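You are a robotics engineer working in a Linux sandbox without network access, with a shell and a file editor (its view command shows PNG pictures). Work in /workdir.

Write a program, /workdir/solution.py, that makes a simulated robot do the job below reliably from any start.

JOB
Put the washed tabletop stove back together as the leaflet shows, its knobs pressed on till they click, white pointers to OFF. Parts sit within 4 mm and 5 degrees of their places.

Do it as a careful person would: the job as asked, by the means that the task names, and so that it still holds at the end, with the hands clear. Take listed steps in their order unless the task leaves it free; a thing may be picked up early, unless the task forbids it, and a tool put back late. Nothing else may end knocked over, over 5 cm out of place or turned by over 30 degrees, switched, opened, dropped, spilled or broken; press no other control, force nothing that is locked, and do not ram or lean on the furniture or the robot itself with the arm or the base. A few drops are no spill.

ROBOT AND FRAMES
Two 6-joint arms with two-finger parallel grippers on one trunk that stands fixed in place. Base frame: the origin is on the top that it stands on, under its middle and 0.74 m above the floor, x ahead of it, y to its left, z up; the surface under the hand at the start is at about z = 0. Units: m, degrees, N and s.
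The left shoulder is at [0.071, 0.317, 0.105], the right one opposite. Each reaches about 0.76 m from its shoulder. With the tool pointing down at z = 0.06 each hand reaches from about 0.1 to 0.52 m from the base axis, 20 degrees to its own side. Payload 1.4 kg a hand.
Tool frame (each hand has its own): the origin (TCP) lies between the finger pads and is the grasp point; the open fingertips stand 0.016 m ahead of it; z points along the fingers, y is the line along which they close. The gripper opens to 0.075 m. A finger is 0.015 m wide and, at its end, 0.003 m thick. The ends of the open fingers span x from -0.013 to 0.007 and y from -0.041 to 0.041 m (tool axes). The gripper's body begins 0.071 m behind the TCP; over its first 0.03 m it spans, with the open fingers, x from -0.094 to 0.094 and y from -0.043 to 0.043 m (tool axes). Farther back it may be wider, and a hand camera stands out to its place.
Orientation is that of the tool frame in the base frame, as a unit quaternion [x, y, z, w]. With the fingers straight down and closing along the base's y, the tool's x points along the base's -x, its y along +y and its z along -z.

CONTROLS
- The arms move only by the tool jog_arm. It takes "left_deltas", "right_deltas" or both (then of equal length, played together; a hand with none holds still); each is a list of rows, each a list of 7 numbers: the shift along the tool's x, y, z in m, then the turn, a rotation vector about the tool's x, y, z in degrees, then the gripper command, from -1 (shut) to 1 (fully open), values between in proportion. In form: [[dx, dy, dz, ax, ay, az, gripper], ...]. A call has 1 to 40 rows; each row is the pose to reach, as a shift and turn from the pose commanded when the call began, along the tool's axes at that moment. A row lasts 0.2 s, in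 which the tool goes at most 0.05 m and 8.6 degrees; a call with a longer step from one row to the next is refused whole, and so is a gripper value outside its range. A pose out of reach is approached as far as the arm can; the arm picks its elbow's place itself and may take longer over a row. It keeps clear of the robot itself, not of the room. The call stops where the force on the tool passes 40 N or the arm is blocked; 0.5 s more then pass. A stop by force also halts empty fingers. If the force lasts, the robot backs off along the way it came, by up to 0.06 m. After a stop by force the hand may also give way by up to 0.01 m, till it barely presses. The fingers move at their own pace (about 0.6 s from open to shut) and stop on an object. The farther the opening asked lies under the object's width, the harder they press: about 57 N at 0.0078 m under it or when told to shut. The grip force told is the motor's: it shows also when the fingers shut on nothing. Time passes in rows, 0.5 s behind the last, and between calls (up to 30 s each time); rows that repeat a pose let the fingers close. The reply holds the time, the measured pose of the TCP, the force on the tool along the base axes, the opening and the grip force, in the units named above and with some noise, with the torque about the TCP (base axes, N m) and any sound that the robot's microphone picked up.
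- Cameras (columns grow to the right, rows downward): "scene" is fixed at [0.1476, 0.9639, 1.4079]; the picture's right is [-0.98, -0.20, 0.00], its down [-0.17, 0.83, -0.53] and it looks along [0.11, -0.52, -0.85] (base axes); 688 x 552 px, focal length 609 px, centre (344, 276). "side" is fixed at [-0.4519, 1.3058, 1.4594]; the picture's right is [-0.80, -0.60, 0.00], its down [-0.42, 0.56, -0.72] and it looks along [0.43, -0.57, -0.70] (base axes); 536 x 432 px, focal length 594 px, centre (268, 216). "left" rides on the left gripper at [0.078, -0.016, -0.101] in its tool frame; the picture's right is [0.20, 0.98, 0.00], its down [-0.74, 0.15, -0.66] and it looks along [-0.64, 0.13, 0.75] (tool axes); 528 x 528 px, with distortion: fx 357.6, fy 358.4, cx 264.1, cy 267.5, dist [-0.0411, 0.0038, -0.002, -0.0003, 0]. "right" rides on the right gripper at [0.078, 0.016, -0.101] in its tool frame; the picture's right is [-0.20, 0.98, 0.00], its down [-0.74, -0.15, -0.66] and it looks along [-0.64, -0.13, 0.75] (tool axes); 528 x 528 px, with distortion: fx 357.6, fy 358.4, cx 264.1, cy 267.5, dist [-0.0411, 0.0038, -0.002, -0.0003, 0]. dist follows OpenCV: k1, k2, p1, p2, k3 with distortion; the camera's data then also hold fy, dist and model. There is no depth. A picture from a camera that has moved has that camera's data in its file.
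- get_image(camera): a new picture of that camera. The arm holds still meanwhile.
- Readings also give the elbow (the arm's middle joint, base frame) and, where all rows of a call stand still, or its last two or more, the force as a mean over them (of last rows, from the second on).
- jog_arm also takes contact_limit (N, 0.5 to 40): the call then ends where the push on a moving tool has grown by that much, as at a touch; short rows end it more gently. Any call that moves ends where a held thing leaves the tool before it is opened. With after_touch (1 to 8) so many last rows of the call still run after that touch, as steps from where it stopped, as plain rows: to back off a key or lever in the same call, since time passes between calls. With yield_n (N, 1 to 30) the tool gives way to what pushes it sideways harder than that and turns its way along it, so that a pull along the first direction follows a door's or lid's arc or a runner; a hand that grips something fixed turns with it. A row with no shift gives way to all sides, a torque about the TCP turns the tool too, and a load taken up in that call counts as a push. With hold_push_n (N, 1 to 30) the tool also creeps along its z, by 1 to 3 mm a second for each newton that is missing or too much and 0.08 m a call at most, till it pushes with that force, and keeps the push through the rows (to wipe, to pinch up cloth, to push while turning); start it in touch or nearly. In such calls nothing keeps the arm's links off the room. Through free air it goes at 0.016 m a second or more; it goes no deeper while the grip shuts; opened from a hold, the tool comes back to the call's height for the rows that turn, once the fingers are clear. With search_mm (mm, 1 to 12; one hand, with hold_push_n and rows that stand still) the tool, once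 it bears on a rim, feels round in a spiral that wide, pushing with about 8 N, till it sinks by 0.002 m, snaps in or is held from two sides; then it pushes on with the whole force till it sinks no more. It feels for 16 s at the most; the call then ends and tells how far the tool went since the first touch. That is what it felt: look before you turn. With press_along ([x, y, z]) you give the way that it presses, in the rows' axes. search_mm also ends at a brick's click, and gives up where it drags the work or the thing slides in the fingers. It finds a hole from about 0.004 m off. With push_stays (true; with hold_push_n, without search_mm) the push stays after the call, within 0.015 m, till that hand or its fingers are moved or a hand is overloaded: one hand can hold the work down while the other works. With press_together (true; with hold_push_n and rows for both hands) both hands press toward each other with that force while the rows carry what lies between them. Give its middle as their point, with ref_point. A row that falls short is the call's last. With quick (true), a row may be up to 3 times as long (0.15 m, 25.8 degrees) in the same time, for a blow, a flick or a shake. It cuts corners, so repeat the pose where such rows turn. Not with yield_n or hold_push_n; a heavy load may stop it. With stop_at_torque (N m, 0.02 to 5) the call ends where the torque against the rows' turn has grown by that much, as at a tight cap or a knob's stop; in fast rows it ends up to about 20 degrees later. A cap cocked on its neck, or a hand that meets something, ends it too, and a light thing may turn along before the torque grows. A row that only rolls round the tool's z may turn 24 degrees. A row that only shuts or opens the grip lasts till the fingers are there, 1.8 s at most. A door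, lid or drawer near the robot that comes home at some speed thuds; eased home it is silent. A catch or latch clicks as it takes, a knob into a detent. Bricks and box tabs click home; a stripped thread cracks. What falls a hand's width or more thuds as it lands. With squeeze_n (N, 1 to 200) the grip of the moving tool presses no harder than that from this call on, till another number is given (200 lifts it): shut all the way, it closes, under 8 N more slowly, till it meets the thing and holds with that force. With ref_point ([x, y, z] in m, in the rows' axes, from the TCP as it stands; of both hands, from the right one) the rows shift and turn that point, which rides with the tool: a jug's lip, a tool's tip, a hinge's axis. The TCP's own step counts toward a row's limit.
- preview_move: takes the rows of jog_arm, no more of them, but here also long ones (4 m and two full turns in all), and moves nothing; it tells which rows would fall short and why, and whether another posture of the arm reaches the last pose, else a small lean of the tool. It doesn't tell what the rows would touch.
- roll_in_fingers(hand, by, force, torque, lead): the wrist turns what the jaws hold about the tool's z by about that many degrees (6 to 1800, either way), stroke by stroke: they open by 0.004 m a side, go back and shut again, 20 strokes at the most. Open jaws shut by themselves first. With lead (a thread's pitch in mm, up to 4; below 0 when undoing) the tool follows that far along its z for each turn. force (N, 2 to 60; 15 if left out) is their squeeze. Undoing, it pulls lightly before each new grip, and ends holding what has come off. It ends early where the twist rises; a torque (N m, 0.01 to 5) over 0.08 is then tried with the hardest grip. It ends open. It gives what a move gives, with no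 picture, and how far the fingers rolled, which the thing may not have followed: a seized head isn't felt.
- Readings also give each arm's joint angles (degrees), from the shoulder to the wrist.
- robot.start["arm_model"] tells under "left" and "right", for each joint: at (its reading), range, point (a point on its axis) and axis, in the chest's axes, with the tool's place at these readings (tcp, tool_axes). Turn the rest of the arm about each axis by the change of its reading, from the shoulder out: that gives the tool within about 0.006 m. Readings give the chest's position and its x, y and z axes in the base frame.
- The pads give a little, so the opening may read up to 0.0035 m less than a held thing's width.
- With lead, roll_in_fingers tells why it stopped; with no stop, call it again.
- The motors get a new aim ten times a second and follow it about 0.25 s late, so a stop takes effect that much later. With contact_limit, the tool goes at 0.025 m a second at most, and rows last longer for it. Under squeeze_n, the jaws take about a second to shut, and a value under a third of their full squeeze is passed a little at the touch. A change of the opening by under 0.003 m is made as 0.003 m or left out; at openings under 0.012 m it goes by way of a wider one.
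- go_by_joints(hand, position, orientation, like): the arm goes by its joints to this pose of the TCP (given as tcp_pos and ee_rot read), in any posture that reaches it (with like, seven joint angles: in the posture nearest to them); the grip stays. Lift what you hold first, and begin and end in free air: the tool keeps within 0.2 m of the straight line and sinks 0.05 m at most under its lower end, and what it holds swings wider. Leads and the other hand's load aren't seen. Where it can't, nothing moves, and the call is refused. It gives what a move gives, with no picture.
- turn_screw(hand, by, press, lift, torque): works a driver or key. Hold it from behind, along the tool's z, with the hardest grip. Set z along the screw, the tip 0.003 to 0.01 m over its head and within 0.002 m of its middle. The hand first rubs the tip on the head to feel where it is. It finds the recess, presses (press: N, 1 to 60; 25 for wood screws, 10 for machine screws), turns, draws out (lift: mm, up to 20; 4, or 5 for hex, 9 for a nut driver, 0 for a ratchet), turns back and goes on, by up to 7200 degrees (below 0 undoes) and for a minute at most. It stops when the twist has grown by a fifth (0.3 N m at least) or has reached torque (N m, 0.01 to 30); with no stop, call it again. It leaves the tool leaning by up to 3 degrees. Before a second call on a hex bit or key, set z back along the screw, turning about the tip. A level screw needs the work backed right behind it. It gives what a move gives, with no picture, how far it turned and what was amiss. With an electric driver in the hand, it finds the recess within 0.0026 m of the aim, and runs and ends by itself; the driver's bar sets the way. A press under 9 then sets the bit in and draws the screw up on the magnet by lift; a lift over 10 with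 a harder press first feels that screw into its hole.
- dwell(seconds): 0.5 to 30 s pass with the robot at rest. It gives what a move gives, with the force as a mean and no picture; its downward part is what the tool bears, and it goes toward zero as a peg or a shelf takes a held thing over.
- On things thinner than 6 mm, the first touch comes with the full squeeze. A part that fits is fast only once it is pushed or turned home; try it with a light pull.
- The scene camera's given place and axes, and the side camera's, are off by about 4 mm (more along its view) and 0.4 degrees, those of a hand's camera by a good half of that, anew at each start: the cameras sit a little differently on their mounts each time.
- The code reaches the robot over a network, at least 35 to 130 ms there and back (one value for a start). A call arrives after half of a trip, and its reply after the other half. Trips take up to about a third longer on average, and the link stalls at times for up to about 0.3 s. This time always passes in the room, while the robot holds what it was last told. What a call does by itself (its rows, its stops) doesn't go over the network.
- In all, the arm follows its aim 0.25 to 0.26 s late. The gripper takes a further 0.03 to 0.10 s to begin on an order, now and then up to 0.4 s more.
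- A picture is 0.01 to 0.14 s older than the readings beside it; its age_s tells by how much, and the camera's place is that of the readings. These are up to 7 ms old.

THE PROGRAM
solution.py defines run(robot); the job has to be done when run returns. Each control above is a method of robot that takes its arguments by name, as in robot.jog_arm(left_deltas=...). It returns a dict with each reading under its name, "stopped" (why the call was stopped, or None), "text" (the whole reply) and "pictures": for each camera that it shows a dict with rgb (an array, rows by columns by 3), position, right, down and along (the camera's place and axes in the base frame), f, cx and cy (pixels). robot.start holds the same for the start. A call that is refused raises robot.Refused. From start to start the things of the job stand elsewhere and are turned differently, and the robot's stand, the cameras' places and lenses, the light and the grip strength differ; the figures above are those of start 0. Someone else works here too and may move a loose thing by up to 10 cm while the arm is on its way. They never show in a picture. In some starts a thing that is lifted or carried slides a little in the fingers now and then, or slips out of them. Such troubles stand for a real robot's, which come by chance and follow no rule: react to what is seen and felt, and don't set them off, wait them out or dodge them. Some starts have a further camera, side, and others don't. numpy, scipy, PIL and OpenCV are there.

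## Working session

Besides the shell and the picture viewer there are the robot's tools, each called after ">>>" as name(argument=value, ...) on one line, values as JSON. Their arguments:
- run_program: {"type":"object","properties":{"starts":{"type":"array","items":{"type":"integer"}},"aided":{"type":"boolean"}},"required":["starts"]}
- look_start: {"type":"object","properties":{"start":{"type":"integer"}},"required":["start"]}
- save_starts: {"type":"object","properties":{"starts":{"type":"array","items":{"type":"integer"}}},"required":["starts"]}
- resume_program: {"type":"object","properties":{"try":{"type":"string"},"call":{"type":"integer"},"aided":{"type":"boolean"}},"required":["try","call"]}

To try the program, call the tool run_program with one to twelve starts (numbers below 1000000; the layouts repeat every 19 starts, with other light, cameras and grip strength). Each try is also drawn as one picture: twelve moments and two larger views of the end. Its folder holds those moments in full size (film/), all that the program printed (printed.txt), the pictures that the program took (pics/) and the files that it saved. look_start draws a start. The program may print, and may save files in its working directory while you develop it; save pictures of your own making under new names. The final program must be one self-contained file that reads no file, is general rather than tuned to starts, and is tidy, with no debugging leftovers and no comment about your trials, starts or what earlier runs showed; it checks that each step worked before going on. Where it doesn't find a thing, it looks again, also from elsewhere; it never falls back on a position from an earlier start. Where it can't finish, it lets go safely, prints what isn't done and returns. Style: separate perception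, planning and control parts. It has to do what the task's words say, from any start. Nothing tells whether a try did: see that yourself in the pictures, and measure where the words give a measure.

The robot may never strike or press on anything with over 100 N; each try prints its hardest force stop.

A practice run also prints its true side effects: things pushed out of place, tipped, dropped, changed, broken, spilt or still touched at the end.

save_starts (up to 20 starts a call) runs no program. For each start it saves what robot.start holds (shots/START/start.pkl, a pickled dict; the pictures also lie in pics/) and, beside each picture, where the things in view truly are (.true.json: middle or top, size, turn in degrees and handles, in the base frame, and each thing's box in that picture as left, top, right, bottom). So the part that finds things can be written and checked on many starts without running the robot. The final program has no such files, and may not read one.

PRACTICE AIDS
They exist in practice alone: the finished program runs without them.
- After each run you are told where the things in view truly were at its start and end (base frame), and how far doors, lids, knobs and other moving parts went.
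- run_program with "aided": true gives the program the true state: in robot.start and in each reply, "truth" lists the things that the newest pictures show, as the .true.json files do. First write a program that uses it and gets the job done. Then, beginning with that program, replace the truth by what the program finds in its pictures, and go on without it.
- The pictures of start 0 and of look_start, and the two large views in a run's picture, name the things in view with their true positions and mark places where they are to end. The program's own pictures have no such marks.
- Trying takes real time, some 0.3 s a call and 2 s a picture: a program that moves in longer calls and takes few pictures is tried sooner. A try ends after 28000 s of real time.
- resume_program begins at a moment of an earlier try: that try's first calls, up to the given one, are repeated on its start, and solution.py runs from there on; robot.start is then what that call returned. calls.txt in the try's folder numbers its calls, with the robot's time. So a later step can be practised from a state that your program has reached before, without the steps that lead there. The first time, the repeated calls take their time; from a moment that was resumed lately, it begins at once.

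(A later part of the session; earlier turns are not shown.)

```bash
cd /workdir; cat src/f_grasps.py
```

```text
REGRIP_COST, SLANT_COST, SNUG_COST = 2.0, 2.5, 3.0
LEANS = np.array([-55, -50, -45, -40, -33, -24, -12, 0, 8, 16, 24, 30, 35, 40, 45, 52, 60, 68])
# How far, in degrees, the jaws may be askew to a part and still right it as they close.
SLANTS = {"bowl": 12, "ring": 9, "cover": 4, "support": 15, "guard": 0, "knob": 18}
# How far, in degrees, a part may be tilted as it is let go, and still fall onto its underside.
ROCKS_FLAT = {"bowl": 30, "ring": 55, "cover": 78, "support": 30, "guard": 0, "knob": 48}


def pinch(place, heading, lean, tip, band):
    """The tool's pose with its fingertips at the height tip, and its pads round place within a band of heights."""
    rot = tool_rotation(heading * DEG, lean * DEG)
    pad = np.array([[x, 0, z] for z in np.linspace(0.016, -0.02, 37) for x in np.arange(
        FINGER_FRONT, np.interp(-z, -FINGER[:, 0], FINGER[:, 1]), -MM)])
    lift = tip * MM - (pad[pad[:, 2] > 0] @ rot[2]).min()
    heights = (pad @ rot[2] + lift) / MM
    touching = pad[(band[0] <= heights) & (heights <= band[1])]
    foremost = touching[touching[:, 2] > touching[:, 2].max() - 0.0135]
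    return pose(rot, np.r_[np.array(place) * MM - rot[:2] @ foremost.mean(0), lift])


def part_gaps(kind, tools, ahead):
    """How near a shut hand at these poses comes to a part, leaving out what is farther ahead along the tool."""
    centres, radii = (np.concatenate(both) for both in zip(*(hand_spheres(side, 0.0) for side in SIDE.values())))
    counted = centres[:, 2] < ahead
    return (kind.shape.distance(apply(tools, centres[counted])) - radii[counted]).min(1)


@functools.lru_cache(None)
def grips(kind):
    """The ways to hold a part: tool poses in its frame, widths between the pads, and costs."""
    across, prong = 2 * kind.radius / MM, 51 * np.sqrt(0.5)
    holds = {  # place, heading, height of the fingertips, band of heights that is gripped, width, cost
        "bowl": [((0, y), 0, 5.5, (5.5, 14), 2, 0) for y in (-51, 51)],
        "ring": [((0, 0), 0, tip, (tip, 17), across, cost) for tip, cost in ((4.5, 0), (8, 0.7))],
        "cover": [((0, 0), 0, 4.5, (6, 13.1), across, 0)],
        "support": [((prong, prong), heading, 28, (34, 44.5), 5.2, 0) for heading in (45, 225)],
        "guard": [((0, y), 90, tip, (67, 75), 8, cost + aside)
                  for y, aside in ((-75, 6), (-60, 2.5), (-30, 1), (0, 0), (30, 1))
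                  for tip, cost in ((40, 0), (49, 0.3), (58, 1))],
        "knob": [((0, 0), heading, 12, (12, 25), 10.8, 0) for heading in (0, 180)]
                + [((0, 0), heading, 12, (12, 25), 29.2, 1.5) for heading in (90, 270)]
                + [((0, 0), heading, 3, (3, 8.9), across, 2) for heading in range(0, 360, 20)],
    }[kind.family]
    rows = [(pinch(place, heading, lean, tip, band), width * MM, cost)
            for place, heading, tip, band, width, cost in holds for lean in LEANS]
    tools, widths, costs = (np.array(column) for column in zip(*rows))
    return tools, widths, np.where(part_gaps(kind, tools, -0.06) > 0.004, costs, np.inf)


def alike(kind, frame):
    """All poses in which a part is as good as in the given one."""
    return frame @ pose(rot_z(np.linspace(0, 2 * np.pi, kind.turns or 36, False)))


def open_for(width, snug=False):
    return min(width + (0.012 if snug else 0.022), FULL_OPENING)


def hover_height(kind, snug=False):
    """How far a part is lifted before it goes sideways; a support has to clear the whole burner."""
    return {"support": 0.06, "guard": 0.044}.get(kind.family, 0.04) - 0.01 * snug


def tool_costs(space, tools, opening, hover, floor, caution=1.0, spare=0.0):
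    """How awkward each tool pose is to come down to from a height; inf if it can't be done.

    spare is the room that the joints should have left for moves round that pose.
    """
    (high, room_above), (low, room) = space.model.joints(shift(z=hover) @ tools), space.model.joints(tools)
    room = np.minimum(room, room_above)
    usable = room > 3 * DEG * caution
    costs = np.full(len(tools), np.inf)
    if usable.any():
        high, low = high[usable], low[usable]
        gap, lowest = space.distances(np.vstack([low, (low + high) / 2, high]), opening)
        gap, lowest = gap.reshape(3, -1).min(0), lowest[:len(low)]
        lean = np.arccos(np.clip(-tools[usable, 2, 2], -1, 1))
        cost = ((lean / (28 * DEG)) ** 2 + np.clip(1.5 - (room[usable] - spare) / (7 * DEG), 0, None) ** 2
                + np.clip(1.5 - low[:, 2] / (30 * DEG), 0, None) * 2 + np.clip(2 - gap / 0.006, 0, None) ** 2
                + (low[:, 4] / (45 * DEG)) ** 2 + (low[:, 5] / (150 * DEG)) ** 2)
        if space.leeway:
            cost += np.clip(2.5 - own_gap(space.model.side, low, opening) / 0.004, 0, None) ** 2
        costs[usable] = np.where((gap > 0.002 * caution) & (lowest > floor + 0.001), cost, np.inf)
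    for tried in space.tried:
        apart = norm((tools - tried)[:, :3, 3]) / 0.08 + norm((tools - tried)[:, :3, :3].reshape(-1, 9)) / 0.6
        costs += np.interp(apart, [0, 0.2, 2], [3.3, 1.8, 0])
    return costs


def slanted(holds, widths, slant):
    """Grips with the hand tipped sideways about its fingertips, and raised to keep the lower one clear."""
    closing, tips = holds[:, :3, 1], apply(holds, [[0, 0, 0.014]])[:, 0]
    turn = pose(Rotation.from_rotvec(np.cross(closing, UP) * slant).as_matrix())
    rise = np.clip((widths / 2 + 0.011) * abs(np.sin(slant)) - 0.0025, 0, None)
    return pose(pos=tips + np.outer(rise, UP)) @ turn @ pose(pos=-tips) @ holds


def grip_costs(space, kind, frame, slant=0.0, snug=False):
    """For each of a part's grips: the cost of using it at a pose, the tool's pose, and the part's in the tool.

    slant is in units of what the part tolerates. A snug hand comes from lower, and less open.
    """
    holds, widths, _ = grips(kind)
    space = dataclasses.replace(space, leeway=0.006 * snug)
    turned = alike(kind, frame)
    tools = turned[:, None] @ slanted(holds, widths, slant * SLANTS[kind.family] * DEG)
    floor = max(apply(frame, outline(kind))[:, 2].min(), frame[2, 3] - 0.002)
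    costs, spare = np.empty(tools.shape[:2]), 8 * DEG * (kind is GUARD)
    for width in np.unique(widths):
        some = tools[:, widths == width]
        costs[:, widths == width] = tool_costs(space, some.reshape(-1, 4, 4), open_for(width, snug),
                                               hover_height(kind, snug), floor, spare=spare).reshape(some.shape[:2])
    best = costs.argmin(0)
    return costs.min(0), tools[best, np.arange(len(holds))], inv(turned[best] @ holds) @ frame


def pick_options(space, kind, frame):
    """Sets of grips on a part, as costs, tool poses, holds and snugness; the riskier ones only if they may pay."""
    options, least = [], np.inf
    for slant, snug in ((0, False), (1, False), (0, True), (0.5, True), (1, True), (1.7, False), (2.4, False)):
        extra = SLANT_COST * slant ** 1.5 + SNUG_COST * snug
        if not options or (least > extra + 1 and kind is not GUARD):
            for way in {-slant, slant}:
                costs, tools, holds = grip_costs(space, kind, frame, way, snug)
                options.append((costs + grips(kind)[2] + extra, tools, holds, snug))
                least = min(least, options[-1][0].min())
    return options


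def release_costs(space, kind, targets, hold, width):
    """How awkward it is to bring a held part down to each of some poses."""
    floor = min(apply(targets[0], outline(kind))[:, 2].min() - 0.003, 0.035)
    return tool_costs(space, targets @ inv(hold), open_for(width), hover_height(kind), floor, caution=0)


def tipping_cost(degrees, most=30):
    """The price of setting a part down on one edge, from where it rocks flat."""
    return np.where(abs(degrees) <= most, (degrees / 15) ** 2, np.inf)


def tipped(kind, place, hold):
    """Poses in which a held part may be let go to come to rest at a free place, and their costs.

    It is level or on one edge. A small part that is held upside down may also be put on its side.
    """
    closing, most = unit(hold[1, :3] * [1, 1, 0]), ROCKS_FLAT[kind.family]
    sizes = [*range(10, most, 10), most] + [85, 90] * int(kind.family in STANCES and hold[2, 2] > 0.35)
    angles = np.array([0] + [sign * size for size in sizes if size for sign in (-1, 1)])
    vectors = np.vstack([np.outer(angles, closing), np.outer(angles[1:5], np.cross(closing, UP))])
    turns = pose(Rotation.from_rotvec(vectors * DEG).as_matrix())
    pivots = outline(kind)[apply(turns, outline(kind))[..., 2].argmin(1)]
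    turns = pose(pos=pivots * [1, 1, 0]) @ turns @ pose(pos=-pivots)
    spins = np.arange(0, 360, {KNOB: 360, GUARD: 180}.get(kind, 10)) * DEG
    poses = place @ pose(rot_z(spins))[:, None] @ turns
    return poses.reshape(-1, 4, 4), np.tile(tipping_cost(norm(vectors), np.inf), len(poses))


@dataclasses.dataclass
class Transfer:
    """One arm takes a part with a grip and sets it down: on a seat, or where it can be gripped anew."""
    cost: float
    arm: str
    tool: np.ndarray
    hold: np.ndarray        # the part's pose in the tool frame once the pads have lined it up
    width: float
    snug: bool
    target: np.ndarray
    guided: bool            # whether the part goes over a guide there
    final: bool


def plan_transfer(spaces, thing, seat, stops, arms=tuple(SIDE)):
    """The first leg of the easiest way to bring a part to a seat, with one stop if that helps.

    Each stop is a pose, and whether the part has to go over a guide there.
    """
    kind = thing.kind
    _, widths, own = grips(kind)
    picks = [(name, *option) for name in arms for option in pick_options(spaces[name], kind, thing.frame)]
    cocking = (kind is KNOB) * np.resize(LEANS / 10, len(widths)) ** 2     # a leaning hand turns as it presses
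    finals = {name: 1.5 * grip_costs(space, kind, seat)[0] + cocking for name, space in spaces.items()}

    def leg(places, extra, target, guided, final):
        for name, costs, tools, holds, snug in picks:
            costs = costs + places[name]
            k = costs.argmin()
            yield Transfer(costs[k] + extra, name, tools[k], holds[k], widths[k], snug, target, guided, final)

    best = min(leg(finals, 0, seat, True, True), key=lambda plan: plan.cost)
    least = min(pick[1].min() for pick in picks) + min(costs.min() for costs in finals.values())
    for stop, guided in stops if best.cost > least + REGRIP_COST else ():
        there = {name: grip_costs(space, kind, stop)[0] for name, space in spaces.items()}
        onward = REGRIP_COST + min((there[name] + own + finals[name]).min() for name in spaces)
        if not guided:
            there = {name: (costs.reshape(-1, 1, len(LEANS)) + tipping_cost(LEANS[:, None] - LEANS)).min(2).ravel()
                     for name, costs in there.items()}
        best = min(best, *leg({name: 0.6 * costs for name, costs in there.items()}, onward, stop, guided, False),
                   key=lambda plan: plan.cost)
    return best if np.isfinite(best.cost) else None


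def plan_righting(spaces, thing, places, arms):
    """The easiest way to take a toppled part across its waist, and to turn it up at one of the places."""
    kind, floor = thing.kind, apply(thing.frame, outline(thing.kind))[:, 2].min()
    waist, width, plans = apply(thing.frame, kind.waist), 2 * kind.radius, []
    height, axis = (waist[2] - floor) / MM, thing.frame[:3, 2]
    turns = pose(rot_z(np.arctan2(axis[1], axis[0]) + np.arange(0, 360, 10) * DEG), np.r_[waist[:2], floor])
    turns = turns[abs(turns[:, :3, 1] @ axis) < 0.1]
    for name, lean in itertools.product(arms, LEANS):
        tools = turns @ pinch((0, 0), 0, lean, max(height - 5, 1.5), (height - 3.5, height + 3.5))
        costs = tool_costs(spaces[name], tools, open_for(width), hover_height(kind), floor)
        for k in np.argsort(costs)[:min(np.isfinite(costs).sum(), 2)]:
            hold = inv(tools[k]) @ thing.frame
            for place in places:
                targets, tipping = tipped(kind, place, hold)
                cost = costs[k] + (tipping + release_costs(spaces[name], kind, targets, hold, width)).min()
                plans.append(Transfer(cost, name, tools[k], hold, width, False, place, False, False))
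    return min((plan for plan in plans if np.isfinite(plan.cost)), key=lambda plan: plan.cost, default=None)


NUDGE = 0.055


@functools.lru_cache(None)
def pokes(kind):
    """Poses from which the shut fingers push a part along x: from behind it, or from within if it is hollow."""
    heading, lean, roll = (grid.ravel() * DEG for grid in np.meshgrid(
        np.arange(0, 360, 30), np.arange(-30, 51, 10), [-20, 0, 20]))
    rot, bore = tool_rotation(heading, lean) @ rot_x(roll), kind.shape.tubes[:, 0].max()
    tools = np.vstack([pose(rot, [x, 0, min(kind.height - 0.003, 0.013)] - 0.012 * rot[..., 2])
                       for x in [-kind.radius - 0.012] + [bore - 0.012] * int(bore > 0)])
    return tools[part_gaps(kind, tools, 0.02) > 0.002]


def plan_nudge(space, thing, limit):
    """A push that takes a part to where it is easy to grip, as the tool's pose and its way.

    None if there is none that costs less than the limit.
    """
    kind, hover, floor = thing.kind, hover_height(thing.kind), thing.frame[2, 3]
    best = limit, None
    for turn in rot_z(np.arange(0, 360, 15) * DEG):
        way, tools = NUDGE * turn[:, 0], pose(turn, np.r_[thing.middle[:2], floor]) @ pokes(kind)
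        frames = pose(pos=np.outer([0.2, 0.4, 0.6, 0.8], way)) @ thing.frame
        if space.gaps(apply(frames, outline(kind)), 0).min() < 0.002:
            continue
        afterwards = min((grip_costs(space, kind, frames[-1], slant)[0] + grips(kind)[2]).min()
                         + SLANT_COST * abs(slant) for slant in (-1, 0, 1))
        if afterwards < best[0]:
            costs = (afterwards + 2 * tool_costs(space, tools, 0, hover, floor)
                     + tool_costs(space, shift(*way) @ tools, 0, hover, floor))
            best = min(best, (costs.min(), (tools[costs.argmin()], way)), key=lambda option: option[0])
    return best[1]


def board_spots(things):
    """Places that are known to be on a board: where parts lie flat on it, and halfway between those."""
    flat = [thing.frame[:3, 3] for thing in things if thing.kind is not GUARD
            and tilt_of(thing.frame) < 3 * DEG and abs(thing.frame[2, 3] - BOARD_HEIGHT) < 0.005]
    return [(a + b) / 2 for k, a in enumerate(flat) for b in flat[k:] if norm(a - b) < 0.4]


def free_spots(spots, kind, things):
    """For each arm, the two handiest of the spots where a part would lie clear of the things."""
    def is_free(spot):
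        return all(thing.kind.shape.distance(apply(inv(thing.frame), [spot + 0.005 * UP]))[0]
                   > kind.radius + (0.035 if thing.kind is GUARD else 0.012)
                   and (thing.kind is GUARD or norm(spot - thing.middle) > thing.kind.radius) for thing in things)

    free = list(filter(is_free, spots))
    return [shift(*spot) for side in SIDE.values()
            for spot in sorted(free, key=lambda spot: abs(norm((spot - arm_base(side))[:2]) - 0.36))[:2]]


def descent(start, gate, end):
    """Heights for the rows of a straight way down, and the number of the row at the gate."""
    gate = min(gate, start - 0.012)
    above = np.linspace(start, gate, 8)
    return np.r_[above, np.linspace(gate, end, int((gate - end) / 0.003) + 2)[1:]], len(above) - 1


# Marks give the guard's pose over its seat, in mm: each end across its slot, the shift towards the first end,
# and each end's height.
MARKS_SPAN = np.array([[3.3, 3.3, -6, 40, 46], [3.3, 3.3, 4, 0, 0]])


@dataclasses.dataclass
class Brushing:
    """How one end of the guard is worked into its clip, in marks."""
    end: int            # 0 for the first end, 1 for the second
    start: list
    swing: list         # to either side
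    free: list          # the marks in which nothing holds the guard before that end touches
    home: list          # where it goes once it has dropped in


FIRST_END = Brushing(0, [0, 0, -6, 41, 42], [3.3, 3.3, 0, 0, 0], [1, 1, 1, 1, 1], [[0, 0, -5, 8, 38]])
SECOND_END = Brushing(1, [0, 0, 4.5, 10, 38], [0, 3.3, 0, 0, 0], [1, 1, 0, 1, 1], [[0, 0, 3, 4, 7], [0, 0, 1, -3, -3]])


def guard_poses(seat, first, marks):
    """Poses of the guard over its seat; first is the side (1 or -1) of the end that goes ahead."""
    across_first, across_second, along, height_first, height_second = marks.T * MM
    slope = first / (2 * GUARD.radius)
    turn = rot_z(slope * (across_second - across_first)) @ rot_x(slope * (height_first - height_second))
    place = np.c_[(across_first + across_second) / 2, first * along, (height_first + height_second) / 2]
    return seat @ pose(turn, place)


def guard_marks(seat, first, frame):
    """The marks of a pose of the guard."""
    across, along, height = apply(inv(seat) @ frame, np.outer([first, -first], [0, GUARD.radius, 0])).T / MM
    return np.r_[across, first * along.mean(), height]


def centred(hold, planned):
    """A part's pose in the tool frame once the pads have lined it up as planned along their closing axis."""
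    turn = Rotation.align_vectors([[0, 1, 0]], [hold[:3, :3] @ planned[1, :3]])[0].as_matrix()
    tips = shift(z=0.012)
    hold = tips @ pose(turn) @ inv(tips) @ hold
    return shift(y=planned[1, 3] - hold[1, 3]) @ hold


def settled(seen, before):
    """A newly seen pose, level if it is nearly so, and not spun about the axis of a round part."""
    frame = seen.frame
    if tilt_of(frame) < 3 * DEG and seen.kind is not GUARD:
        middle = shift(z=seen.kind.height / 2)
        frame = pose(rot_z(yaw_of(frame)), (frame @ middle)[:3, 3]) @ inv(middle)
    return frame if seen.kind.turns else frame @ pose(rot_z(yaw_of(inv(frame) @ before)))
```

```bash
cd /workdir; sed -n 515,535p runs/035_start587/calls.txt | cut -c1-160; ls runs/035_start587/pics | awk -F_ '$1>=0' | sed -n 1,400p | tr '\n' ' ' | cut -c1-3000; cat mont.py; cat only_guard.py; cat build.sh; cat src/g_control.py
```

```text
515 1234.1 s jog_arm
516 1235.5 s jog_arm
517 1237.0 s jog_arm
518 1238.4 s jog_arm
519 1239.8 s jog_arm
520 1241.1 s jog_arm
521 1242.5 s jog_arm
522 1246.0 s jog_arm
523 1246.0 s get_image
524 1250.9 s jog_arm
525 1251.0 s get_image
526 1251.1 s get_image
527 1254.3 s jog_arm
528 1259.9 s jog_arm
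529 1263.3 s jog_arm
530 1268.4 s jog_arm
531 1268.4 s get_image
532 1270.6 s jog_arm
533 1270.7 s get_image
534 1270.8 s get_image
535 1273.3 s jog_arm
000_left.json 000_left.png 000_right.json 000_right.png 000_scene.json 000_scene.png 000_side.json 000_side.png 008_left.json 008_left.png 010_left.json 010_left.png 013_left.json 013_left.png 016_left.json 016_left.png 019_left.json 019_left.png 022_left.json 022_left.png 024_left.json 024_left.png 027_left.json 027_left.png 031_right.json 031_right.png 034_right.json 034_right.png 037_right.json 037_right.png 039_right.json 039_right.png 042_right.json 042_right.png 044_right.json 044_right.png 047_right.json 047_right.png 049_right.json 049_right.png 052_right.json 052_right.png 055_right.json 055_right.png 057_right.json 057_right.png 060_right.json 060_right.png 062_right.json 062_right.png 065_right.json 065_right.png 067_right.json 067_right.png 070_right.json 070_right.png 074_left.json 074_left.png 076_left.json 076_left.png 079_left.json 079_left.png 081_left.json 081_left.png 085_right.json 085_right.png 088_right.json 088_right.png 102_right.json 102_right.png 106_right.json 106_right.png 121_right.json 121_right.png 124_right.json 124_right.png 126_right.json 126_right.png 135_right.json 135_right.png 137_right.json 137_right.png 152_right.json 152_right.png 154_right.json 154_right.png 157_right.json 157_right.png 170_right.json 170_right.png 174_right.json 174_right.png 188_right.json 188_right.png 191_left.json 191_left.png 194_left.json 194_left.png 205_left.json 205_left.png 207_left.json 207_left.png 221_left.json 221_left.png 223_left.json 223_left.png 226_left.json 226_left.png 236_left.json 236_left.png 240_left.json 240_left.png 254_left.json 254_left.png 256_left.json 256_left.png 258_left.json 258_left.png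 260_left.json 260_left.png 275_left.json 275_left.png 277_left.json 277_left.png 290_left.json 290_left.png 294_right.json 294_right.png 296_right.json 296_right.png 304_right.json 304_right.png 307_right.json 307_right.png 320_right.json 320_right.png 322_right.json 322_right.png 325_right.json 325_right.png 333_right.json 333_right.png 335_right.json 335_right.png 349_right.json 349_right.png 351_right.json 351_right.png 353_right.json 353_right.png 364_right.json 364_right.png 366_right.json 366_right.png 380_right.json 380_right.png 383_left.json 383_left.png 385_left.json 385_left.png 395_left.json 395_left.png 398_left.json 398_left.png 411_left.json 411_left.png 413_left.json 413_left.png 415_left.json 415_left.png 428_left.json 428_left.png 430_left.json 430_left.png 444_left.json 444_left.png 446_left.json 446_left.png 448_left.json 448_left.png 450_left.json 450_left.png 452_left.json 452_left.png 454_left.json 454_left.png 462_left.json 462_left.png 464_left.json 464_left.png 478_left.json 478_left.png 480_left.json 480_left.png 482_left.json 482_left.png 492_left.json 492_left.png 494_left.json 494_left.png 508_left.json 508_left.png 511_right.json 511_right.png 513_right.json 513_right.png 515_right.json 515_right.png 517_right.json 517_right.png 519_right.json 519_right.png 530_left.json 530_left.png 532_l
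import sys,cv2,numpy as np
def mont(files,out,cols=3,scale=1.0,labels=None):
    ims=[cv2.imread(f) if isinstance(f,str) else f for f in files]
    ims=[cv2.resize(i,None,fx=scale,fy=scale,interpolation=cv2.INTER_CUBIC if scale>1 else cv2.INTER_AREA) for i in ims]
    h=max(i.shape[0] for i in ims);w=max(i.shape[1] for i in ims)
    rows=(len(ims)+cols-1)//cols
    M=np.zeros((rows*h,cols*w,3),np.uint8)
    for k,i in enumerate(ims):
        r,c=divmod(k,cols); M[r*h:r*h+i.shape[0],c*w:c*w+i.shape[1]]=i
        l=labels[k] if labels else (files[k].split('/')[-1][:-4] if isinstance(files[k],str) else str(k))
        cv2.putText(M,l,(c*w+4,r*h+14),0,0.45,(0,255,255),1)
    cv2.imwrite(out,M)
if __name__=='__main__':
    mont(sys.argv[4:],sys.argv[1],int(sys.argv[2]),float(sys.argv[3]))
_STEPS=[[GUARD]]
#!/bin/bash
# build.sh [tail files]: solution.py from src, with optional dev tails
cd /workdir; cat src/[a-z]_*.py "$@" > solution.py; python3 -m py_compile solution.py && wc -l solution.py


# ======================================================================
# Control
# ======================================================================
class Setback(Exception):
    """A step didn't work; the caller may look again and repeat it."""


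@contextlib.contextmanager
def going_on():
    """Tell of a setback, and go on behind the block."""
    try:
        yield
    except Setback as setback:
        print("Setback:", setback)


def read_pose(reply, name):
    return pose(Rotation.from_quat(reply[name + "_ee_rot"]).as_matrix(), reply[name + "_tcp_pos"])


def posture_of(reply, name):
    side = SIDE[name]
    j = np.array(reply[name + "_joint angles"]) * DEG
    rough = np.array([-side * j[0], j[1], j[3], j[4], -side * (j[5] - np.pi / 2), -side * j[6]])
    fine = inverse(side, read_pose(reply, name))
    return fine if abs(fine - rough).max() < 0.4 * DEG else rough


class Arm:
    """One arm's readings and commands, in the joint angles that its motors read."""
    LAG = np.array([0.25, 0.55, 0.5, 0.55, 0.4, 0.35]) * DEG     # how far friction keeps a joint behind
    RUN_IN = 1.2 * DEG                                            # how far it must go to lag that steadily

    def __init__(self, robot, name):
        self.robot, self.name, self.side = robot, name, SIDE[name]
        self.clicked = False
        self.read(robot.start)
        self.aim = forward(self.side, self.q)
        self.aim_known = False
        self.opening = FULL_OPENING
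        self.bias = np.zeros(6)
        self.command = self.q
        self.burden = None      # the guard's centre in the tool frame, while the arm bears it

    def read(self, reply):
        self.reply = reply
        self.q = posture_of(reply, self.name)
        self.width = reply[self.name + "_gripper_width"]
        self.clicked |= any(sound in str(reply.get("heard")) for sound in ("snap", "click"))

    def play(self, poses, openings=None, **options):
        """Send poses as rows of one call; returns why it was cut short, or None."""
        openings = np.full(len(poses), self.opening) if openings is None else openings
        steps = to_vector(inv(self.aim) @ np.asarray(poses)) * ([1] * 3 + [1 / DEG] * 3)
        rows = np.c_[steps, 2 * openings / FULL_OPENING - 1]
        try:
            self.read(self.robot.jog_arm(**{self.name + "_deltas": rows.tolist()}, **options))
        except self.robot.Refused as refusal:
            raise Setback("a move was refused: %s" % refusal) from refusal
        self.aim = poses[-1]
        trouble = self.reply["stopped"] or ("out of reach" if "out of reach" in self.reply["text"] else None)
        if trouble or "hold_push_n" in options:
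            self.aim, self.aim_known = forward(self.side, self.q), False
        return trouble

    def run(self, postures, **options):
        """Go through postures, a row each, with rows added where a step would be too long."""
        poses, self.command = [self.aim], postures[-1]
        if self.burden is not None:
            postures = postures - sag(self.side, postures, self.burden)
        for target in forward(self.side, np.clip(postures, JOINT_LOW, JOINT_HIGH)):
            origin, step = poses[-1], to_vector(inv(poses[-1]) @ target)
            count = int(max(norm(step[:3]) / 0.046, norm(step[3:]) / (8 * DEG))) + 1
            poses += [origin @ from_vector(step * (k + 1) / count) for k in range(count)]
        for k in range(1, len(poses), 40):
            stopped = self.play(poses[k:k + 40], **options)
            if stopped:
                return stopped
        return None

    def travel(self, path, speed=1.0):
        """Follow a path of postures, starting and ending gently."""
        places = forward(self.side, path)
        steps = to_vector(inv(places[:-1]) @ places[1:])
        length = np.r_[0, np.cumsum(np.maximum.reduce([
            norm(steps[:, :3]) / 0.04, norm(steps[:, 3:]) / (7 * DEG),
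            abs(np.diff(path, axis=0)).max(1) / (8 * DEG)]) + 1e-6)]
        count = int(length[-1] / speed) + 4
        pace = np.minimum(np.minimum(np.arange(1, count + 1), np.arange(count, 0, -1)), 4)
        marks = np.cumsum(pace) / pace.sum() * length[-1]
        rows = np.stack([np.interp(marks, length, column) for column in path.T], 1)
        self.must(self.run(np.vstack([rows, rows[-1:]])))

    def rehearse(self, path, gate, tolerance):
        """Rows that follow a path exactly from its row number gate on, in spite of friction and sag.

        The arm runs up to the gate until it arrives within the tolerance, and ends at the first row.
        """
        way = np.where(path[-1] >= path[gate], 1, -1)
        fade = np.clip(1 - np.arange(len(path)) / (gate - 1), 0, 1)[:, None]
        lacking = np.maximum(self.RUN_IN - (path[gate - 1] - path[0]) * way, 0)
        rows = path + way * (self.LAG - lacking * fade)
        rows = np.vstack([rows[0] - 2 * way * self.LAG, rows])
        self.bias = np.zeros(6)
        for attempt in range(4):
            self.must(self.run(np.vstack([rows[:1], rows[:gate + 2], rows[gate + 1]]) + self.bias))
            miss = to_vector(inv(forward(self.side, path[gate])) @ forward(self.side, self.q))
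            back = rows[gate::-2] + self.bias
            self.bias += (path[gate] - self.q) * (1 if attempt == 0 else 0.7)
            self.must(self.run(np.vstack([back, rows[0] + self.bias])))
            if norm(miss[:3]) + 0.03 * norm(miss[3:]) < tolerance:
                break
        return rows + self.bias

    def follow(self, path):
        """Go along a short path as far as the arm reaches, each joint led by its lag."""
        lead = np.sign(np.gradient(path, axis=0)) * self.LAG
        trouble = self.run((path + lead + self.bias)[np.r_[:len(path), -1]])
        self.must(trouble != "out of reach" and trouble)

    def stroke(self, before, q, lead):
        """Go straight from one posture to the next, aiming ahead of it by a lead and by each joint's lag."""
        self.must(self.run(np.linspace(self.command, q + np.sign(q - before) * self.LAG + lead, 5)[1:]))

    def creep(self, path, free):
        """Go through postures one by one. The first free ones touch nothing, and teach how far the joints trail."""
        lead = self.command - self.q
        for k, (before, q) in enumerate(zip([self.q, *path], path)):
            self.stroke(before, q, lead)
            lead += 0.7 * (q - self.q) * (k < free)

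    def press(self, down, force):
        """Push straight along a direction in the tool frame, then ease off."""
        self.play([self.aim] * 12, hold_push_n=force, press_along=list(down))
        print("   press", self.reply["stopped"], self.reply.get("heard"))
        self.rezero()

    def feel_round(self, down, reach):
        """Push gently along a direction in the tool frame, circling until the load sinks in; then ease off."""
        self.play([self.aim] * 6, hold_push_n=6, search_mm=reach / MM, press_along=list(down))
        print("   feel", self.reply["stopped"], self.reply.get("heard"))
        self.rezero()

    def must(self, trouble):
        if trouble:
            raise Setback("the %s arm was held up: %s" % (self.name, trouble))

    def grip(self, opening):
        self.opening = float(np.clip(opening, 0, FULL_OPENING))
        if self.play([self.aim] * 4):
            self.play([self.aim] * 4)

    def shut(self, width):
        """Grip something of a width, in small steps so that the first finger there doesn't flick it away."""
        openings = np.repeat(np.arange(self.opening, max(width - 0.007, 0.012), -0.004), 2)
        self.play([self.aim] * len(openings), openings)
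        self.grip(0)

    def open_wide(self):
        if self.opening < FULL_OPENING:
            self.grip(FULL_OPENING)

    def holds(self, width, slack=0.004):
        """Whether the shut fingers have something of about this width between them."""
        return self.opening == 0 and self.width > 0.0008 and abs(self.width - width) < slack

    def rezero(self):
        """Command the pose that the arm has. That ends a push, and makes the command known again after a stop."""
        here = forward(self.side, self.q)
        try:
            self.read(self.robot.go_by_joints(
                hand=self.name, position=here[:3, 3].tolist(),
                orientation=Rotation.from_matrix(here[:3, :3]).as_quat().tolist(),
                like=list(self.reply[self.name + "_joint angles"])))
        except self.robot.Refused:
            return
        self.aim, self.aim_known = here, True
```

```bash
cd /workdir; cat src/h_task.py
```

```text
# ======================================================================
# Task
# ======================================================================
class Workshop:
    """The robot together with what it knows of the table: moving about, and looking."""
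    DRIFT = 0.0012      # how far a calibrated camera may be from where it is believed to be

    def __init__(self, robot):
        self.robot = robot
        self.arms = {name: Arm(robot, name) for name in SIDE}
        self.samples = robot.start["pictures"]
        self.mounts = {name: inv(read_pose(robot.start, name)) @ camera_pose(self.samples[name]) for name in SIDE}
        self.calibration = self.uncalibrated(self.samples["scene"])
        self.leaflet = NEAREST_LEAFLET
        self.things = []
        self.parked = set()
        self.swept = {name: np.zeros((0, 6)) for name in SIDE}     # postures from which the table has been viewed
        self.upset = collections.Counter()                         # above 0 for kinds of which a part may have fallen
        self.hinted = []                                           # patches that have had a close look
        self.tried = []

    def uncalibrated(self, picture):
        """A calibration that knows only roughly where a fixed camera's picture has the stove."""
        arms = np.vstack([arm_points(arm.side, arm.q) for arm in self.arms.values()])
        return Calibration(self.mounts, guess_stove(View(picture, Lens(picture), camera_pose(picture)), arms))

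    @property
    def stove(self):
        return self.calibration.stove

    @property
    def floor(self):
        """The height that hands keep above, for the sake of parts that haven't been found."""
        return 0.095 if self.lacking([GUARD]) else 0.06

    def model(self, arm):
        return self.calibration.arms[arm.name]

    def tool(self, arm):
        return self.model(arm).tool(arm.q)

    def other(self, arm):
        return self.arms["left" if arm.name == "right" else "right"]

    def lens(self, arm):
        return Lens(self.samples[arm.name], self.model(arm).mount, arm.width)

    def bodies(self, without=None):
        return fixtures(self.stove, self.leaflet) + fittings(self.stove) + self.covers(without)

    def covers(self, without=None):
        return [(thing.kind.shape, thing.frame) for thing in self.things if thing is not without]

    def screens(self):
        """The bodies that may hide parts on the table."""
        return [(CASING, self.stove)] + [(thing.kind.shape, thing.frame) for thing in self.things
                                         if thing.kind is GUARD or self.on_stove(thing.middle)]

    def space(self, arm, without=None, alone=False):
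        """The room that an arm has; if it is to be alone, with the other arm taken as parked."""
        other = self.other(arm)
        q = parking(self.space(other)) if alone and other.name not in self.parked else other.q
        return Space(self.model(arm), self.bodies(without), arm_points(other.side, q), self.floor, self.tried)

    def nearest_arm(self, point):
        return min(self.arms.values(), key=lambda arm: norm(point - arm_base(arm.side)))

    def on_stove(self, point):
        return (abs(apply(inv(self.stove), point))[:2] < [PLATE_DEPTH / 2 + 0.005, PLATE_WIDTH / 2 + 0.005]).all()

    def beneath(self, frame):
        """Where a part would lie if it fell straight down."""
        return upright(frame, PLATE_HEIGHT if self.on_stove(frame[:3, 3]) else TABLE_LEVEL)

    # ------------------------------------------------------------------ moving
    def park(self, arm):
        if arm.name not in self.parked:
            self.drive(arm, parking(self.space(arm)))
            self.parked.add(arm.name)

    def park_both(self):
        for arm in sorted(self.arms.values(), key=lambda arm: abs(self.tool(arm)[1, 3])):
            self.park(arm)

    def move(self, arm, goal, load=None, without=None):
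        """Take an arm through free air to a posture, the other arm out of its way first."""
        self.park(self.other(arm))
        self.drive(arm, goal, load, without)

    def drive(self, arm, goal, load=None, without=None):
        self.parked.discard(arm.name)
        if not arm.aim_known:
            arm.rezero()
        path = self.space(arm, without).route(arm.q, goal, arm.width, load)
        if path is None:
            raise Setback("no way was found for the %s arm" % arm.name)
        arm.travel(path, 1.0 if load is None else 0.6)

    def postures(self, arm, tools):
        path, room = self.model(arm).joints(tools)
        if room.min() < -DEG:
            raise Setback("a move is out of the %s arm's reach" % arm.name)
        return path

    def line(self, arm, tool, heights):
        """Postures with the tool at these heights above a pose."""
        return self.postures(arm, pose(pos=np.outer(heights, UP)) @ tool)

    def lift(self, arm, height):
        """Raise the hand straight up by a height, or as far as the arm can."""
        path, room = self.model(arm).joints(pose(pos=np.outer(np.linspace(0, height, 8)[1:], UP)) @ self.tool(arm))
        gap = own_gap(arm.side, np.vstack([arm.q, path]), arm.width)
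        path = path[np.minimum.accumulate((room > -DEG) & (gap[1:] > min(gap[0], 0) - 0.002))]
        if len(path):
            arm.follow(np.vstack([arm.q, path]))

    # ------------------------------------------------------------------ looking
    def picture(self, arm, doubt=None, fewest=np.inf):
        """A view from the hand's camera.

        With a doubt, its pose is set right by the stove in it; if that shows at least the fewest
        words, the calibration learns from it.
        """
        picture = self.robot.get_image(camera=arm.name)["pictures"][arm.name]
        read_camera = camera_pose(picture)
        view = View(picture, self.lens(arm), self.model(arm).camera(arm.q, read_camera))
        if doubt:
            if arm.width > FULL_OPENING - 0.0005:
                self.calibration.add_fingertips(arm.name, view)
            seen, information, words = sight_stove(view, self.stove, doubt, self.covers())
            stove_in_camera = inv(view.frame) @ seen
            if words >= fewest:
                self.calibration.add(arm.name, arm.q, read_camera, stove_in_camera, information)
            view.frame = self.stove @ inv(stove_in_camera)
        return view

    def calibrate(self, arm, count=8):
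        """Look at the stove's lettering from postures as unlike each other as can be.

        Returns the views that show it, their poses taken from the stove.
        """
        used, views = [], []
        while len(views) < count and len(used) < 2 * count:
            model, words = self.model(arm), apply(self.stove, [place for _, place in LETTERING])
            targets = apply(self.stove, [[STEM_X + 0.02, k * BURNER_PITCH / 2, 0] for k in range(-2, 3)])
            q = np.vstack([viewpoints(model, target, [0.2, 0.25, 0.3]) for target in targets])
            seen = coverage(model, self.lens(arm), q, words, 25, 0.4).sum(1)
            weights = [1, 1, 1, 1, 1, 0.4]
            novelty = np.min([norm((q - old) * weights) for old in used], 0) if used else 0.2 * seen
            posture = first_clear(self.space(arm, alone=True), q,
                                  np.where(seen >= 5, -novelty - 0.03 * seen, np.inf), arm.width)
            if posture is None:
                break
            used.append(posture)
            self.move(arm, posture)
            doubt = 0.02 if len(views) < 2 else 0.008 if len(views) < 5 else 0.005
            view = self.picture(arm, doubt, 5 if len(views) < 2 else 4)
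            if len(self.calibration.sightings[arm.name]) > len(views):
                view.frame = inv(self.stove) @ view.frame
                views.append(view)
        if len(views) < 3:
            raise Setback("the %s hand's camera doesn't find the stove" % arm.name)
        return views

    def calibrate_both(self):
        """Calibrate the arms, and find the leaflet in the same views."""
        for _ in range(2):
            self.park_both()
            views = [view for arm in self.arms.values() for view in self.calibrate(arm)]
            if not misreading(views):
                self.leaflet = find_leaflet(views)
                print("   leaflet", show(self.leaflet))
                return
            print("   misread")
            self.calibration = Calibration(self.mounts, self.stove @ shift(y=misreading(views)))
        raise Setback("the stove's burners can't be told apart")

    def look_at(self, arm, target, distance=0.18, earlier=(), alone=True):
        """A steep view of a point from about a distance, and from elsewhere than the earlier views.

        If the arm isn't to be alone, the other one stays where it is.
        """
        model = self.model(arm)
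        aimed, others = viewpoints(model, target, [0.18, 0.21, 0.24, 0.28, 0.33]), overviews(model)
        q = np.vstack([aimed, others[coverage(model, self.lens(arm), others, target[None], 40, 0.6)[:, 0]]])
        eyes = (model.tool(q) @ model.mount)[:, :3, 3]
        costs = (4 * abs(norm(target - eyes) - distance) + abs(np.arccos(unit(eyes - target)[:, 2]) - 0.45)
                 + 0.2 * abs(q[:, 5]) + (np.arange(len(q)) >= len(aimed))
                 + sum(np.clip(1 - norm(eyes - view.eye) / 0.1, 0, 1) for view in earlier))
        posture = first_clear(self.space(arm, alone=alone), q, costs, FULL_OPENING, 0.015)
        if posture is None:
            raise Setback("the %s arm can't get a look at a place" % arm.name)
        arm.open_wide()
        (self.move if alone else self.drive)(arm, posture)
        return self.picture(arm, self.DRIFT if target[2] > PLATE_HEIGHT and self.on_stove(target) else None, 4)

    def look_twice(self, arm, target, distance, alone=True):
        """Two views of a point, from different sides."""
        first = self.look_at(arm, target, distance, alone=alone)
        return [first, self.look_at(arm, target, distance, [first], alone)]

    def table_points(self, arm):
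        """Places beside the stove that the arm can reach."""
        x, y = (grid.ravel() for grid in np.meshgrid(np.arange(-0.27, 0.31, 0.03), np.arange(0.25, 0.68, 0.03)))
        points = np.c_[x + self.stove[0, 3], y * arm.side + self.stove[1, 3], 0 * x + BOARD_HEIGHT]
        reach = norm((points - arm_base(arm.side))[:, :2])
        return points[(reach > 0.07) & (reach < 0.69)]

    def sweep(self, arm, most):
        """Views over the table on an arm's side, of those places first that have been shown least."""
        q = overviews(self.model(arm))
        shown = coverage(self.model(arm), self.lens(arm), np.vstack([q, self.swept[arm.name]]),
                         self.table_points(arm), 35, 0.45, self.screens())
        shown, worth = shown[:len(q)], 0.15 ** shown[len(q):].sum(0)
        for _ in range(most):
            gain = shown @ worth
            posture = first_clear(self.space(arm, alone=True), q, np.where(gain > 0, -gain, np.inf), arm.width)
            if posture is None:
                return
            chosen = norm(q - posture).argmin()
            worth[shown[chosen]] *= 0.15
            shown[chosen] = False
            self.swept[arm.name] = np.vstack([self.swept[arm.name], posture])
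            self.move(arm, posture)
            yield self.picture(arm)

    # ------------------------------------------------------------------ keeping track of the parts
    def lacking(self, kinds):
        return [kind for kind in kinds if sum(thing.kind is kind for thing in self.things) < len(kind.seats)]

    def has_room(self, thing):
        """Whether a part could really be there, clear of stove, leaflet, walls and robot."""
        least = 0.4 * min(thing.kind.radius, 0.02)
        return all(shape.distance(apply(inv(frame), [thing.middle]))[0] > (0 if shape is CASING else least)
                   for shape, frame in fixtures(self.stove, self.leaflet))

    def is_gone(self, view, thing):
        covers, ray = self.bodies(thing), thing.middle - view.eye
        if norm(ray) > 0.33 or -unit(ray)[2] < 0.6 or share_in_view(view, thing.kind, thing.frame, covers) < 0.85:
            return False
        again = track(view, thing.kind, thing.frame, [0.005] * 3 + [0.05] * 3, covers, 8)
        return again.score < 0.5 or not has_hue(view, thing.kind, again.frame)

    def take_stock(self, view):
        """Bring the list of the parts that lie beside the stove up to date with a view."""
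        found = [thing for thing in find_parts(view, TABLE_LEVEL, self.screens()) if self.has_room(thing)]
        for old in list(self.things):
            lying = old.kind is not GUARD and not self.on_stove(old.middle)
            if lying and not any(overlap(old, new) for new in found) and self.is_gone(view, old):
                self.things.remove(old)
        for new in found:
            rivals = [old for old in self.things if old.seat is None and overlap(old, new)]
            if all(old.doubtful or merit(new) > merit(old) - 0.08 for old in rivals):
                self.things = [old for old in self.things if old not in rivals] + [new]

    def spot(self, view, kind, last=None):
        """Look in a view for an unlisted part of a kind, lying anyhow; last is where it may have fallen."""
        others = [thing for thing in self.things if not thing.doubtful]
        covers = fixtures(self.stove, self.leaflet) + fittings(self.stove)
        covers += [(other.kind.shape, other.frame) for other in others]
        starts = [] if last is None else [last]
        for level in [TABLE_LEVEL] + [PLATE_HEIGHT + 0.008] * (self.upset[kind] > 0):
            places = np.vstack([seeds(view, kind.family, level, covers[:2]), rim_seeds(view, kind, level)])
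            starts += [shift(*place) for place in places if self.on_stove(place) == (level > PLATE_HEIGHT)
                       and (last is None or norm(place - last[:3, 3]) < 0.14)]
        fits = [fit_fallen(view, kind, start, covers) for start in starts]
        if self.upset[kind] and kind.family in STANCES:
            fits += [fit_toppled(view, kind, start, self.beneath(start)[2, 3], covers) for start in starts]
        fits = [thing for thing in fits if well_seen(view, thing, covers) and self.has_room(thing)
                and not any(mistakable(view, thing, other) for other in others)]
        if fits:
            self.things.append(max(fits, key=lambda thing: thing.score))
            self.check_stance(view, self.things[-1])

    def check_stance(self, view, thing):
        """A part that may have fallen needn't be upright: list it as it lies."""
        if self.upset[thing.kind]:
            thing.frame = as_it_lies(view, thing, self.beneath(thing.frame)[2, 3], self.bodies(thing))
            print("   stance", thing.kind.name, round(thing.score, 2), show(thing.frame), round(tilt_of(thing.frame) / DEG))

    def survey(self, kinds, views_per_arm, closely=False):
        """Look over the table on both sides until parts of all the kinds are known; returns the views."""
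        views = {name: [] for name in SIDE}
        for arm in sorted(self.arms.values(), key=lambda arm: arm.name in self.parked):
            for view in self.sweep(arm, views_per_arm) if self.lacking(kinds) else ():
                self.take_stock(view)
                views[arm.name].append(view)
                for kind in self.lacking(kinds) if closely else ():
                    self.spot(view, kind)
                if not self.lacking(kinds):
                    break
            if views[arm.name] and GUARD in self.lacking(kinds):
                guard = find_guard(views[arm.name], BOARD_HEIGHT)
                self.things += [] if guard is None else [Thing(GUARD, guard)]
        return sum(views.values(), [])

    def hints(self, views, kind):
        """Places within reach where views have a patch like a kind that nothing accounts for, the likeliest first."""
        patches = [seeds(view, kind.family, TABLE_LEVEL, self.screens()) for view in views]
        places = np.vstack([np.zeros((0, 3)), *patches])
        table = np.vstack([self.table_points(arm) for arm in self.arms.values()])
        for place in places[np.argsort(-(norm(places[:, None] - places) < 0.015).sum(1))]:
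            thing = Thing(kind, shift(*place))
            if (norm(table - place).min() < 0.03 and self.has_room(thing)
                    and not any(overlap(thing, other) for other in self.things + self.hinted)):
                self.hinted.append(thing)
                yield place

    def search(self, kind):
        """Look for a missing part: over the table, closely at hints, on the stove if it may have fallen there,
        and over the table again for any edge that fits."""
        views = self.survey([kind], 6)
        if kind is GUARD or not self.lacking([kind]):
            return
        burners = [apply(self.stove, [0, y * BURNER_PITCH, 0.01]) for y in BURNERS.values() if self.upset[kind]]
        for place in itertools.chain(itertools.islice(self.hints(views, kind), 4), burners):
            with going_on():
                view = self.look_at(self.nearest_arm(place), place, 0.26 if self.on_stove(place) else 0.2)
                self.take_stock(view)
                if self.lacking([kind]):
                    self.spot(view, kind)
            if not self.lacking([kind]):
                return
        self.survey([kind], 6, closely=True)

    def locate(self, thing, arm):
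        """Look closely where a part is believed to be, and round there; returns it as found, or None."""
        if thing.kind is GUARD:
            return self.locate_guard(thing)
        thing.doubtful, views, found = True, [], []
        self.upset[thing.kind] += int(self.on_stove(thing.middle))
        kin = [other for other in self.things if other.kind is thing.kind and other is not thing]
        for distance in (0.16 + 1.1 * thing.kind.radius, 0.3):
            views.append(self.look_at(arm, thing.middle, distance, views))
            for examine in (self.take_stock, functools.partial(self.spot, kind=thing.kind, last=thing.frame)):
                if not found:
                    examine(views[-1])
                    found = [new for new in self.things if new.kind is thing.kind and new is not thing
                             and not any(norm(new.middle - other.middle) < 0.4 * new.kind.radius for other in kin)]
            if found:
                break
        if thing in self.things:
            self.things.remove(thing)
        for new in found:
            self.check_stance(views[-1], new)
        return min(found, key=lambda new: norm(new.middle - thing.middle), default=None)

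    def see_guard(self, thing, distance=0.21):
        """The guard as two views of either end show it."""
        ends = sorted(apply(thing.frame, [[0, y, 0.05] for y in (-0.195, 0.195)]),
                      key=lambda end: self.nearest_arm(end).name in self.parked)
        views = [view for end in ends for view in self.look_twice(self.nearest_arm(end), end, distance)]
        sight = guard_on_stove if self.on_stove(thing.middle) else standing_guard
        seen = sight(views, thing.frame, self.bodies(thing))
        print("   guard", round(seen.score, 2), show(inv(thing.frame) @ seen.frame))
        return seen

    def locate_guard(self, thing):
        seen = self.see_guard(thing)
        self.things.remove(thing)
        if seen.score < 0.35:
            return None
        self.things.append(seen)
        return seen

    def rests(self, thing, views, slack):
        """Whether a part rests at its pose. The given views are tried first, and new ones are added to them."""
        kind, bodies, tries = thing.kind, self.bodies(thing), []
        if kind is GUARD:
            return self.guard_rests(thing, slack)
        waiting = [view for view in views if norm(view.eye - thing.middle) < 0.3 and view.shows(thing.middle, 0)]
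        for _ in range(len(waiting) + 2):
            if not waiting:
                waiting = [self.look_at(self.nearest_arm(thing.middle), thing.middle, 0.16 + kind.radius, tries)]
                views += waiting
            tries.append(waiting.pop())
            seen = track(tries[-1], kind, thing.frame, [0.003] * 3 + [0.1] * 3, bodies, 8)
            print("   rests", round(seen.score, 2), show(inv(thing.frame) @ seen.frame))
            if rests_at(seen, thing.frame, slack):
                return True
        return False

    def guard_rests(self, thing, slack):
        """Whether the guard stands at its pose; if it doesn't, it is listed where it is seen."""
        for distance in (0.21, 0.27):
            seen = self.see_guard(thing, distance)
            if rests_at(seen, thing.frame, slack):
                return True
        thing.frame = seen.frame
        return False
```

```bash
cd /workdir; ls runs/035_start587/pics | grep png | awk -F_ '$1>=620 && $1<=900' | tr '\n' ' '; echo; grep -n "get_image" runs/035_start587/calls.txt | awk -F'[: ]' '{n++; if ($2>=470 && $2<=680) printf "%s:%d ", $2, n}'; echo; cat calls.py | head -30; cat gv.py | head -40
```

```text
620_left.png 621_right.png 637_left.png 640_left.png 641_right.png 647_left.png 649_left.png 650_right.png 664_left.png 666_left.png 667_right.png 672_left.png 674_left.png 675_right.png 697_left.png 699_left.png 700_right.png 719_left.png 721_left.png 722_right.png 731_right.png 733_right.png 736_left.png 738_left.png 740_left.png 742_left.png 744_left.png 746_left.png 748_left.png 750_left.png 752_left.png 754_left.png 756_left.png 758_left.png 761_left.png 763_left.png 765_left.png 767_left.png 770_right.png 772_right.png 775_left.png 777_left.png 779_left.png 781_left.png 783_left.png 785_left.png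 787_left.png 789_left.png 791_left.png 793_left.png 795_left.png 798_right.png 800_right.png 804_left.png 806_left.png 808_left.png 810_left.png 812_left.png 814_left.png 816_left.png 818_left.png 820_left.png 822_left.png 824_left.png 827_right.png 829_right.png 832_left.png 834_left.png 836_left.png 838_left.png 840_left.png 842_left.png 844_left.png 847_left.png 849_left.png 851_left.png 853_left.png 856_right.png 858_right.png 861_left.png 863_left.png 865_left.png 867_left.png 869_left.png 871_left.png 873_left.png 875_left.png 877_left.png 879_left.png 881_left.png 884_right.png 886_right.png 890_left.png 
476:103 478:104 479:105 501:106 503:107 504:108 523:109 525:110 526:111 531:112 533:113 534:114 554:115 556:116 557:117 562:118 564:119 565:120 581:121 583:122 584:123 590:124 592:125 593:126 607:127 609:128 610:129 615:130 617:131 618:132 639:133 641:134 642:135 661:136 663:137 664:138 672:139 674:140 677:141 679:142 
from lib import *
def calls(run):
    L=readlog(run); n=0; R={}
    for e in L:
        if e[0] not in('note','start','refused'): n+=1; R[n]=e
    return L,R
if __name__=='__main__':
  L,R=calls(sys.argv[1])
  for k in range(int(sys.argv[2]),int(sys.argv[3])+1):
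    name,kw,r=R[k]
    if name=='get_image': print(k,'img',kw); continue
    h='left' if 'left_deltas' in kw or kw.get('hand')=='left' else 'right'
    print(k,name,h,len(kw.get(h+'_deltas',[])),np.array(r[h+'_tcp_pos'])*1e3,(posture_of(r,h)/DEG).round(1),r[h+'_ft_force'],r[h+'_gripper_width'],r.get('heard'),(r['stopped'] or '')[:60])
from lib import *
def gviews(run,ns,z=0.8,cols=3):
    L,V=runviews(run); ims=[]
    for n in ns:
        k=[i for i,v in enumerate(V) if v.n<=n][-1]
        nxt=V[k+1]; g=[t for t in believed(nxt) if t.kind is GUARD][0]
        for v in V[k-2:k+1]:
            g_=g.frame
            im=overlay(v,[(CLIP,v.note['stove']@p,(0,0,255)) for s,p in FITTINGS if s is CLIP],z=z,step=0.003)
            cv2.putText(im,f'{run[-3:]}:{v.n} {v.arm}',(20,14),0,0.45,(0,255,255),1); ims.append(im)
    mont(ims,'v/a.png',cols)
if __name__=='__main__': gviews(sys.argv[1],map(int,sys.argv[2:]))
```

```bash
cd /workdir; for d in runs/03[015]_start* runs/029_start*; do echo "== $d"; awk '/ > wind guard/{f=1} / > knob/{f=0} f' $d/dev.txt | grep -E "both|Setback|> wind|guard " | sed -E 's/ +/ /g' | cut -c1-130 | awk '{print}' | grep -vE "^[0-9]+ both .* [3-6][0-9]\.[0-9]* [3-6][0-9]\.[0-9]*\]$" | grep -E "Setback|> wind|guard " | cut -c1-90 | head -12; done 2>/dev/null | grep -v "^==" -B1 | grep -E "==|Setback|> wind" | awk '/^==/{printf "\n%s ", $2; next} /> wind/{printf "[%s lean %s] ", $6, $NF; next} {sub(/^[0-9]+ Setback: /,""); printf "| %s ", substr($0,1,34)}' | sed 's/runs\///; s/the guard.s //g'
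```

```text
030_start500 [right lean 30] 
030_start501 [right lean 35] 
030_start502 [right lean 35] 
030_start503 [right lean 24] 
030_start504 [right lean 30] 
030_start505 [right lean 35] 
030_start506 [right lean 24] 
030_start507 [right lean 40] | second end missed its  
030_start508 [right lean 24] 
030_start509 [right lean 30] | second end missed its  | second end missed its  | first end missed its c | second end missed its  
030_start510 [right lean 30] 
030_start511 [right lean 24] 
031_start512 [right lean 30] 
031_start513 [right lean 35] | second end missed its  | second end missed its  
031_start514 [right lean 30] | second end missed its  | first end missed its c | first end missed its c | second end missed its  
031_start516 [right lean 24] 
031_start518 [right lean 24] | second end missed its  
031_start519 [right lean 30] 
031_start520 [right lean 35] 
031_start521 [right lean 35] 
031_start522 [right lean 24] | second end missed its  
031_start523 [right lean 30] 
035_start571 [right lean 30] | second end missed its  | first end missed its c | the wind guard can't be made out i 
035_start573 [right lean 16] 
035_start575 [right lean 24] 
035_start576 [right lean 30] 
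035_start578 [right lean 35] 
035_start580 [right lean 30] | second end missed its  | first end missed its c 
035_start581 [right lean 35] | second end missed its  
035_start583 [right lean 40] 
035_start584 [right lean 24] 
035_start585 [right lean 30] 
035_start587 [right lean 24] | second end missed its  | first end missed its c | the right arm was held up: stopped | first end missed its c | second end missed its  | the wind guard can't be set down a | the wind guard can't be set down a | the wind guard can't be set down a | the wind guard can't be set down a | the wind guard can't be set down a | the wind guard can't be set down a 
035_start588 [right lean 30] | second end missed its  
029_start331 [right lean 35] 
029_start384 [right lean 35] 
029_start387 [right lean 35] 
029_start389 [right lean 24] | first end missed its c 
029_start392 [right lean 24] 
029_start396 [right lean 30] | second end missed its  
029_start397 [right lean 24] 
029_start398 [right lean 30] 
029_start400 [right lean 30] 
029_start402 [right lean 16] | first end missed its c 
029_start404 [right lean 24] | first end missed its c 
029_start412 [left lean 24] 
```

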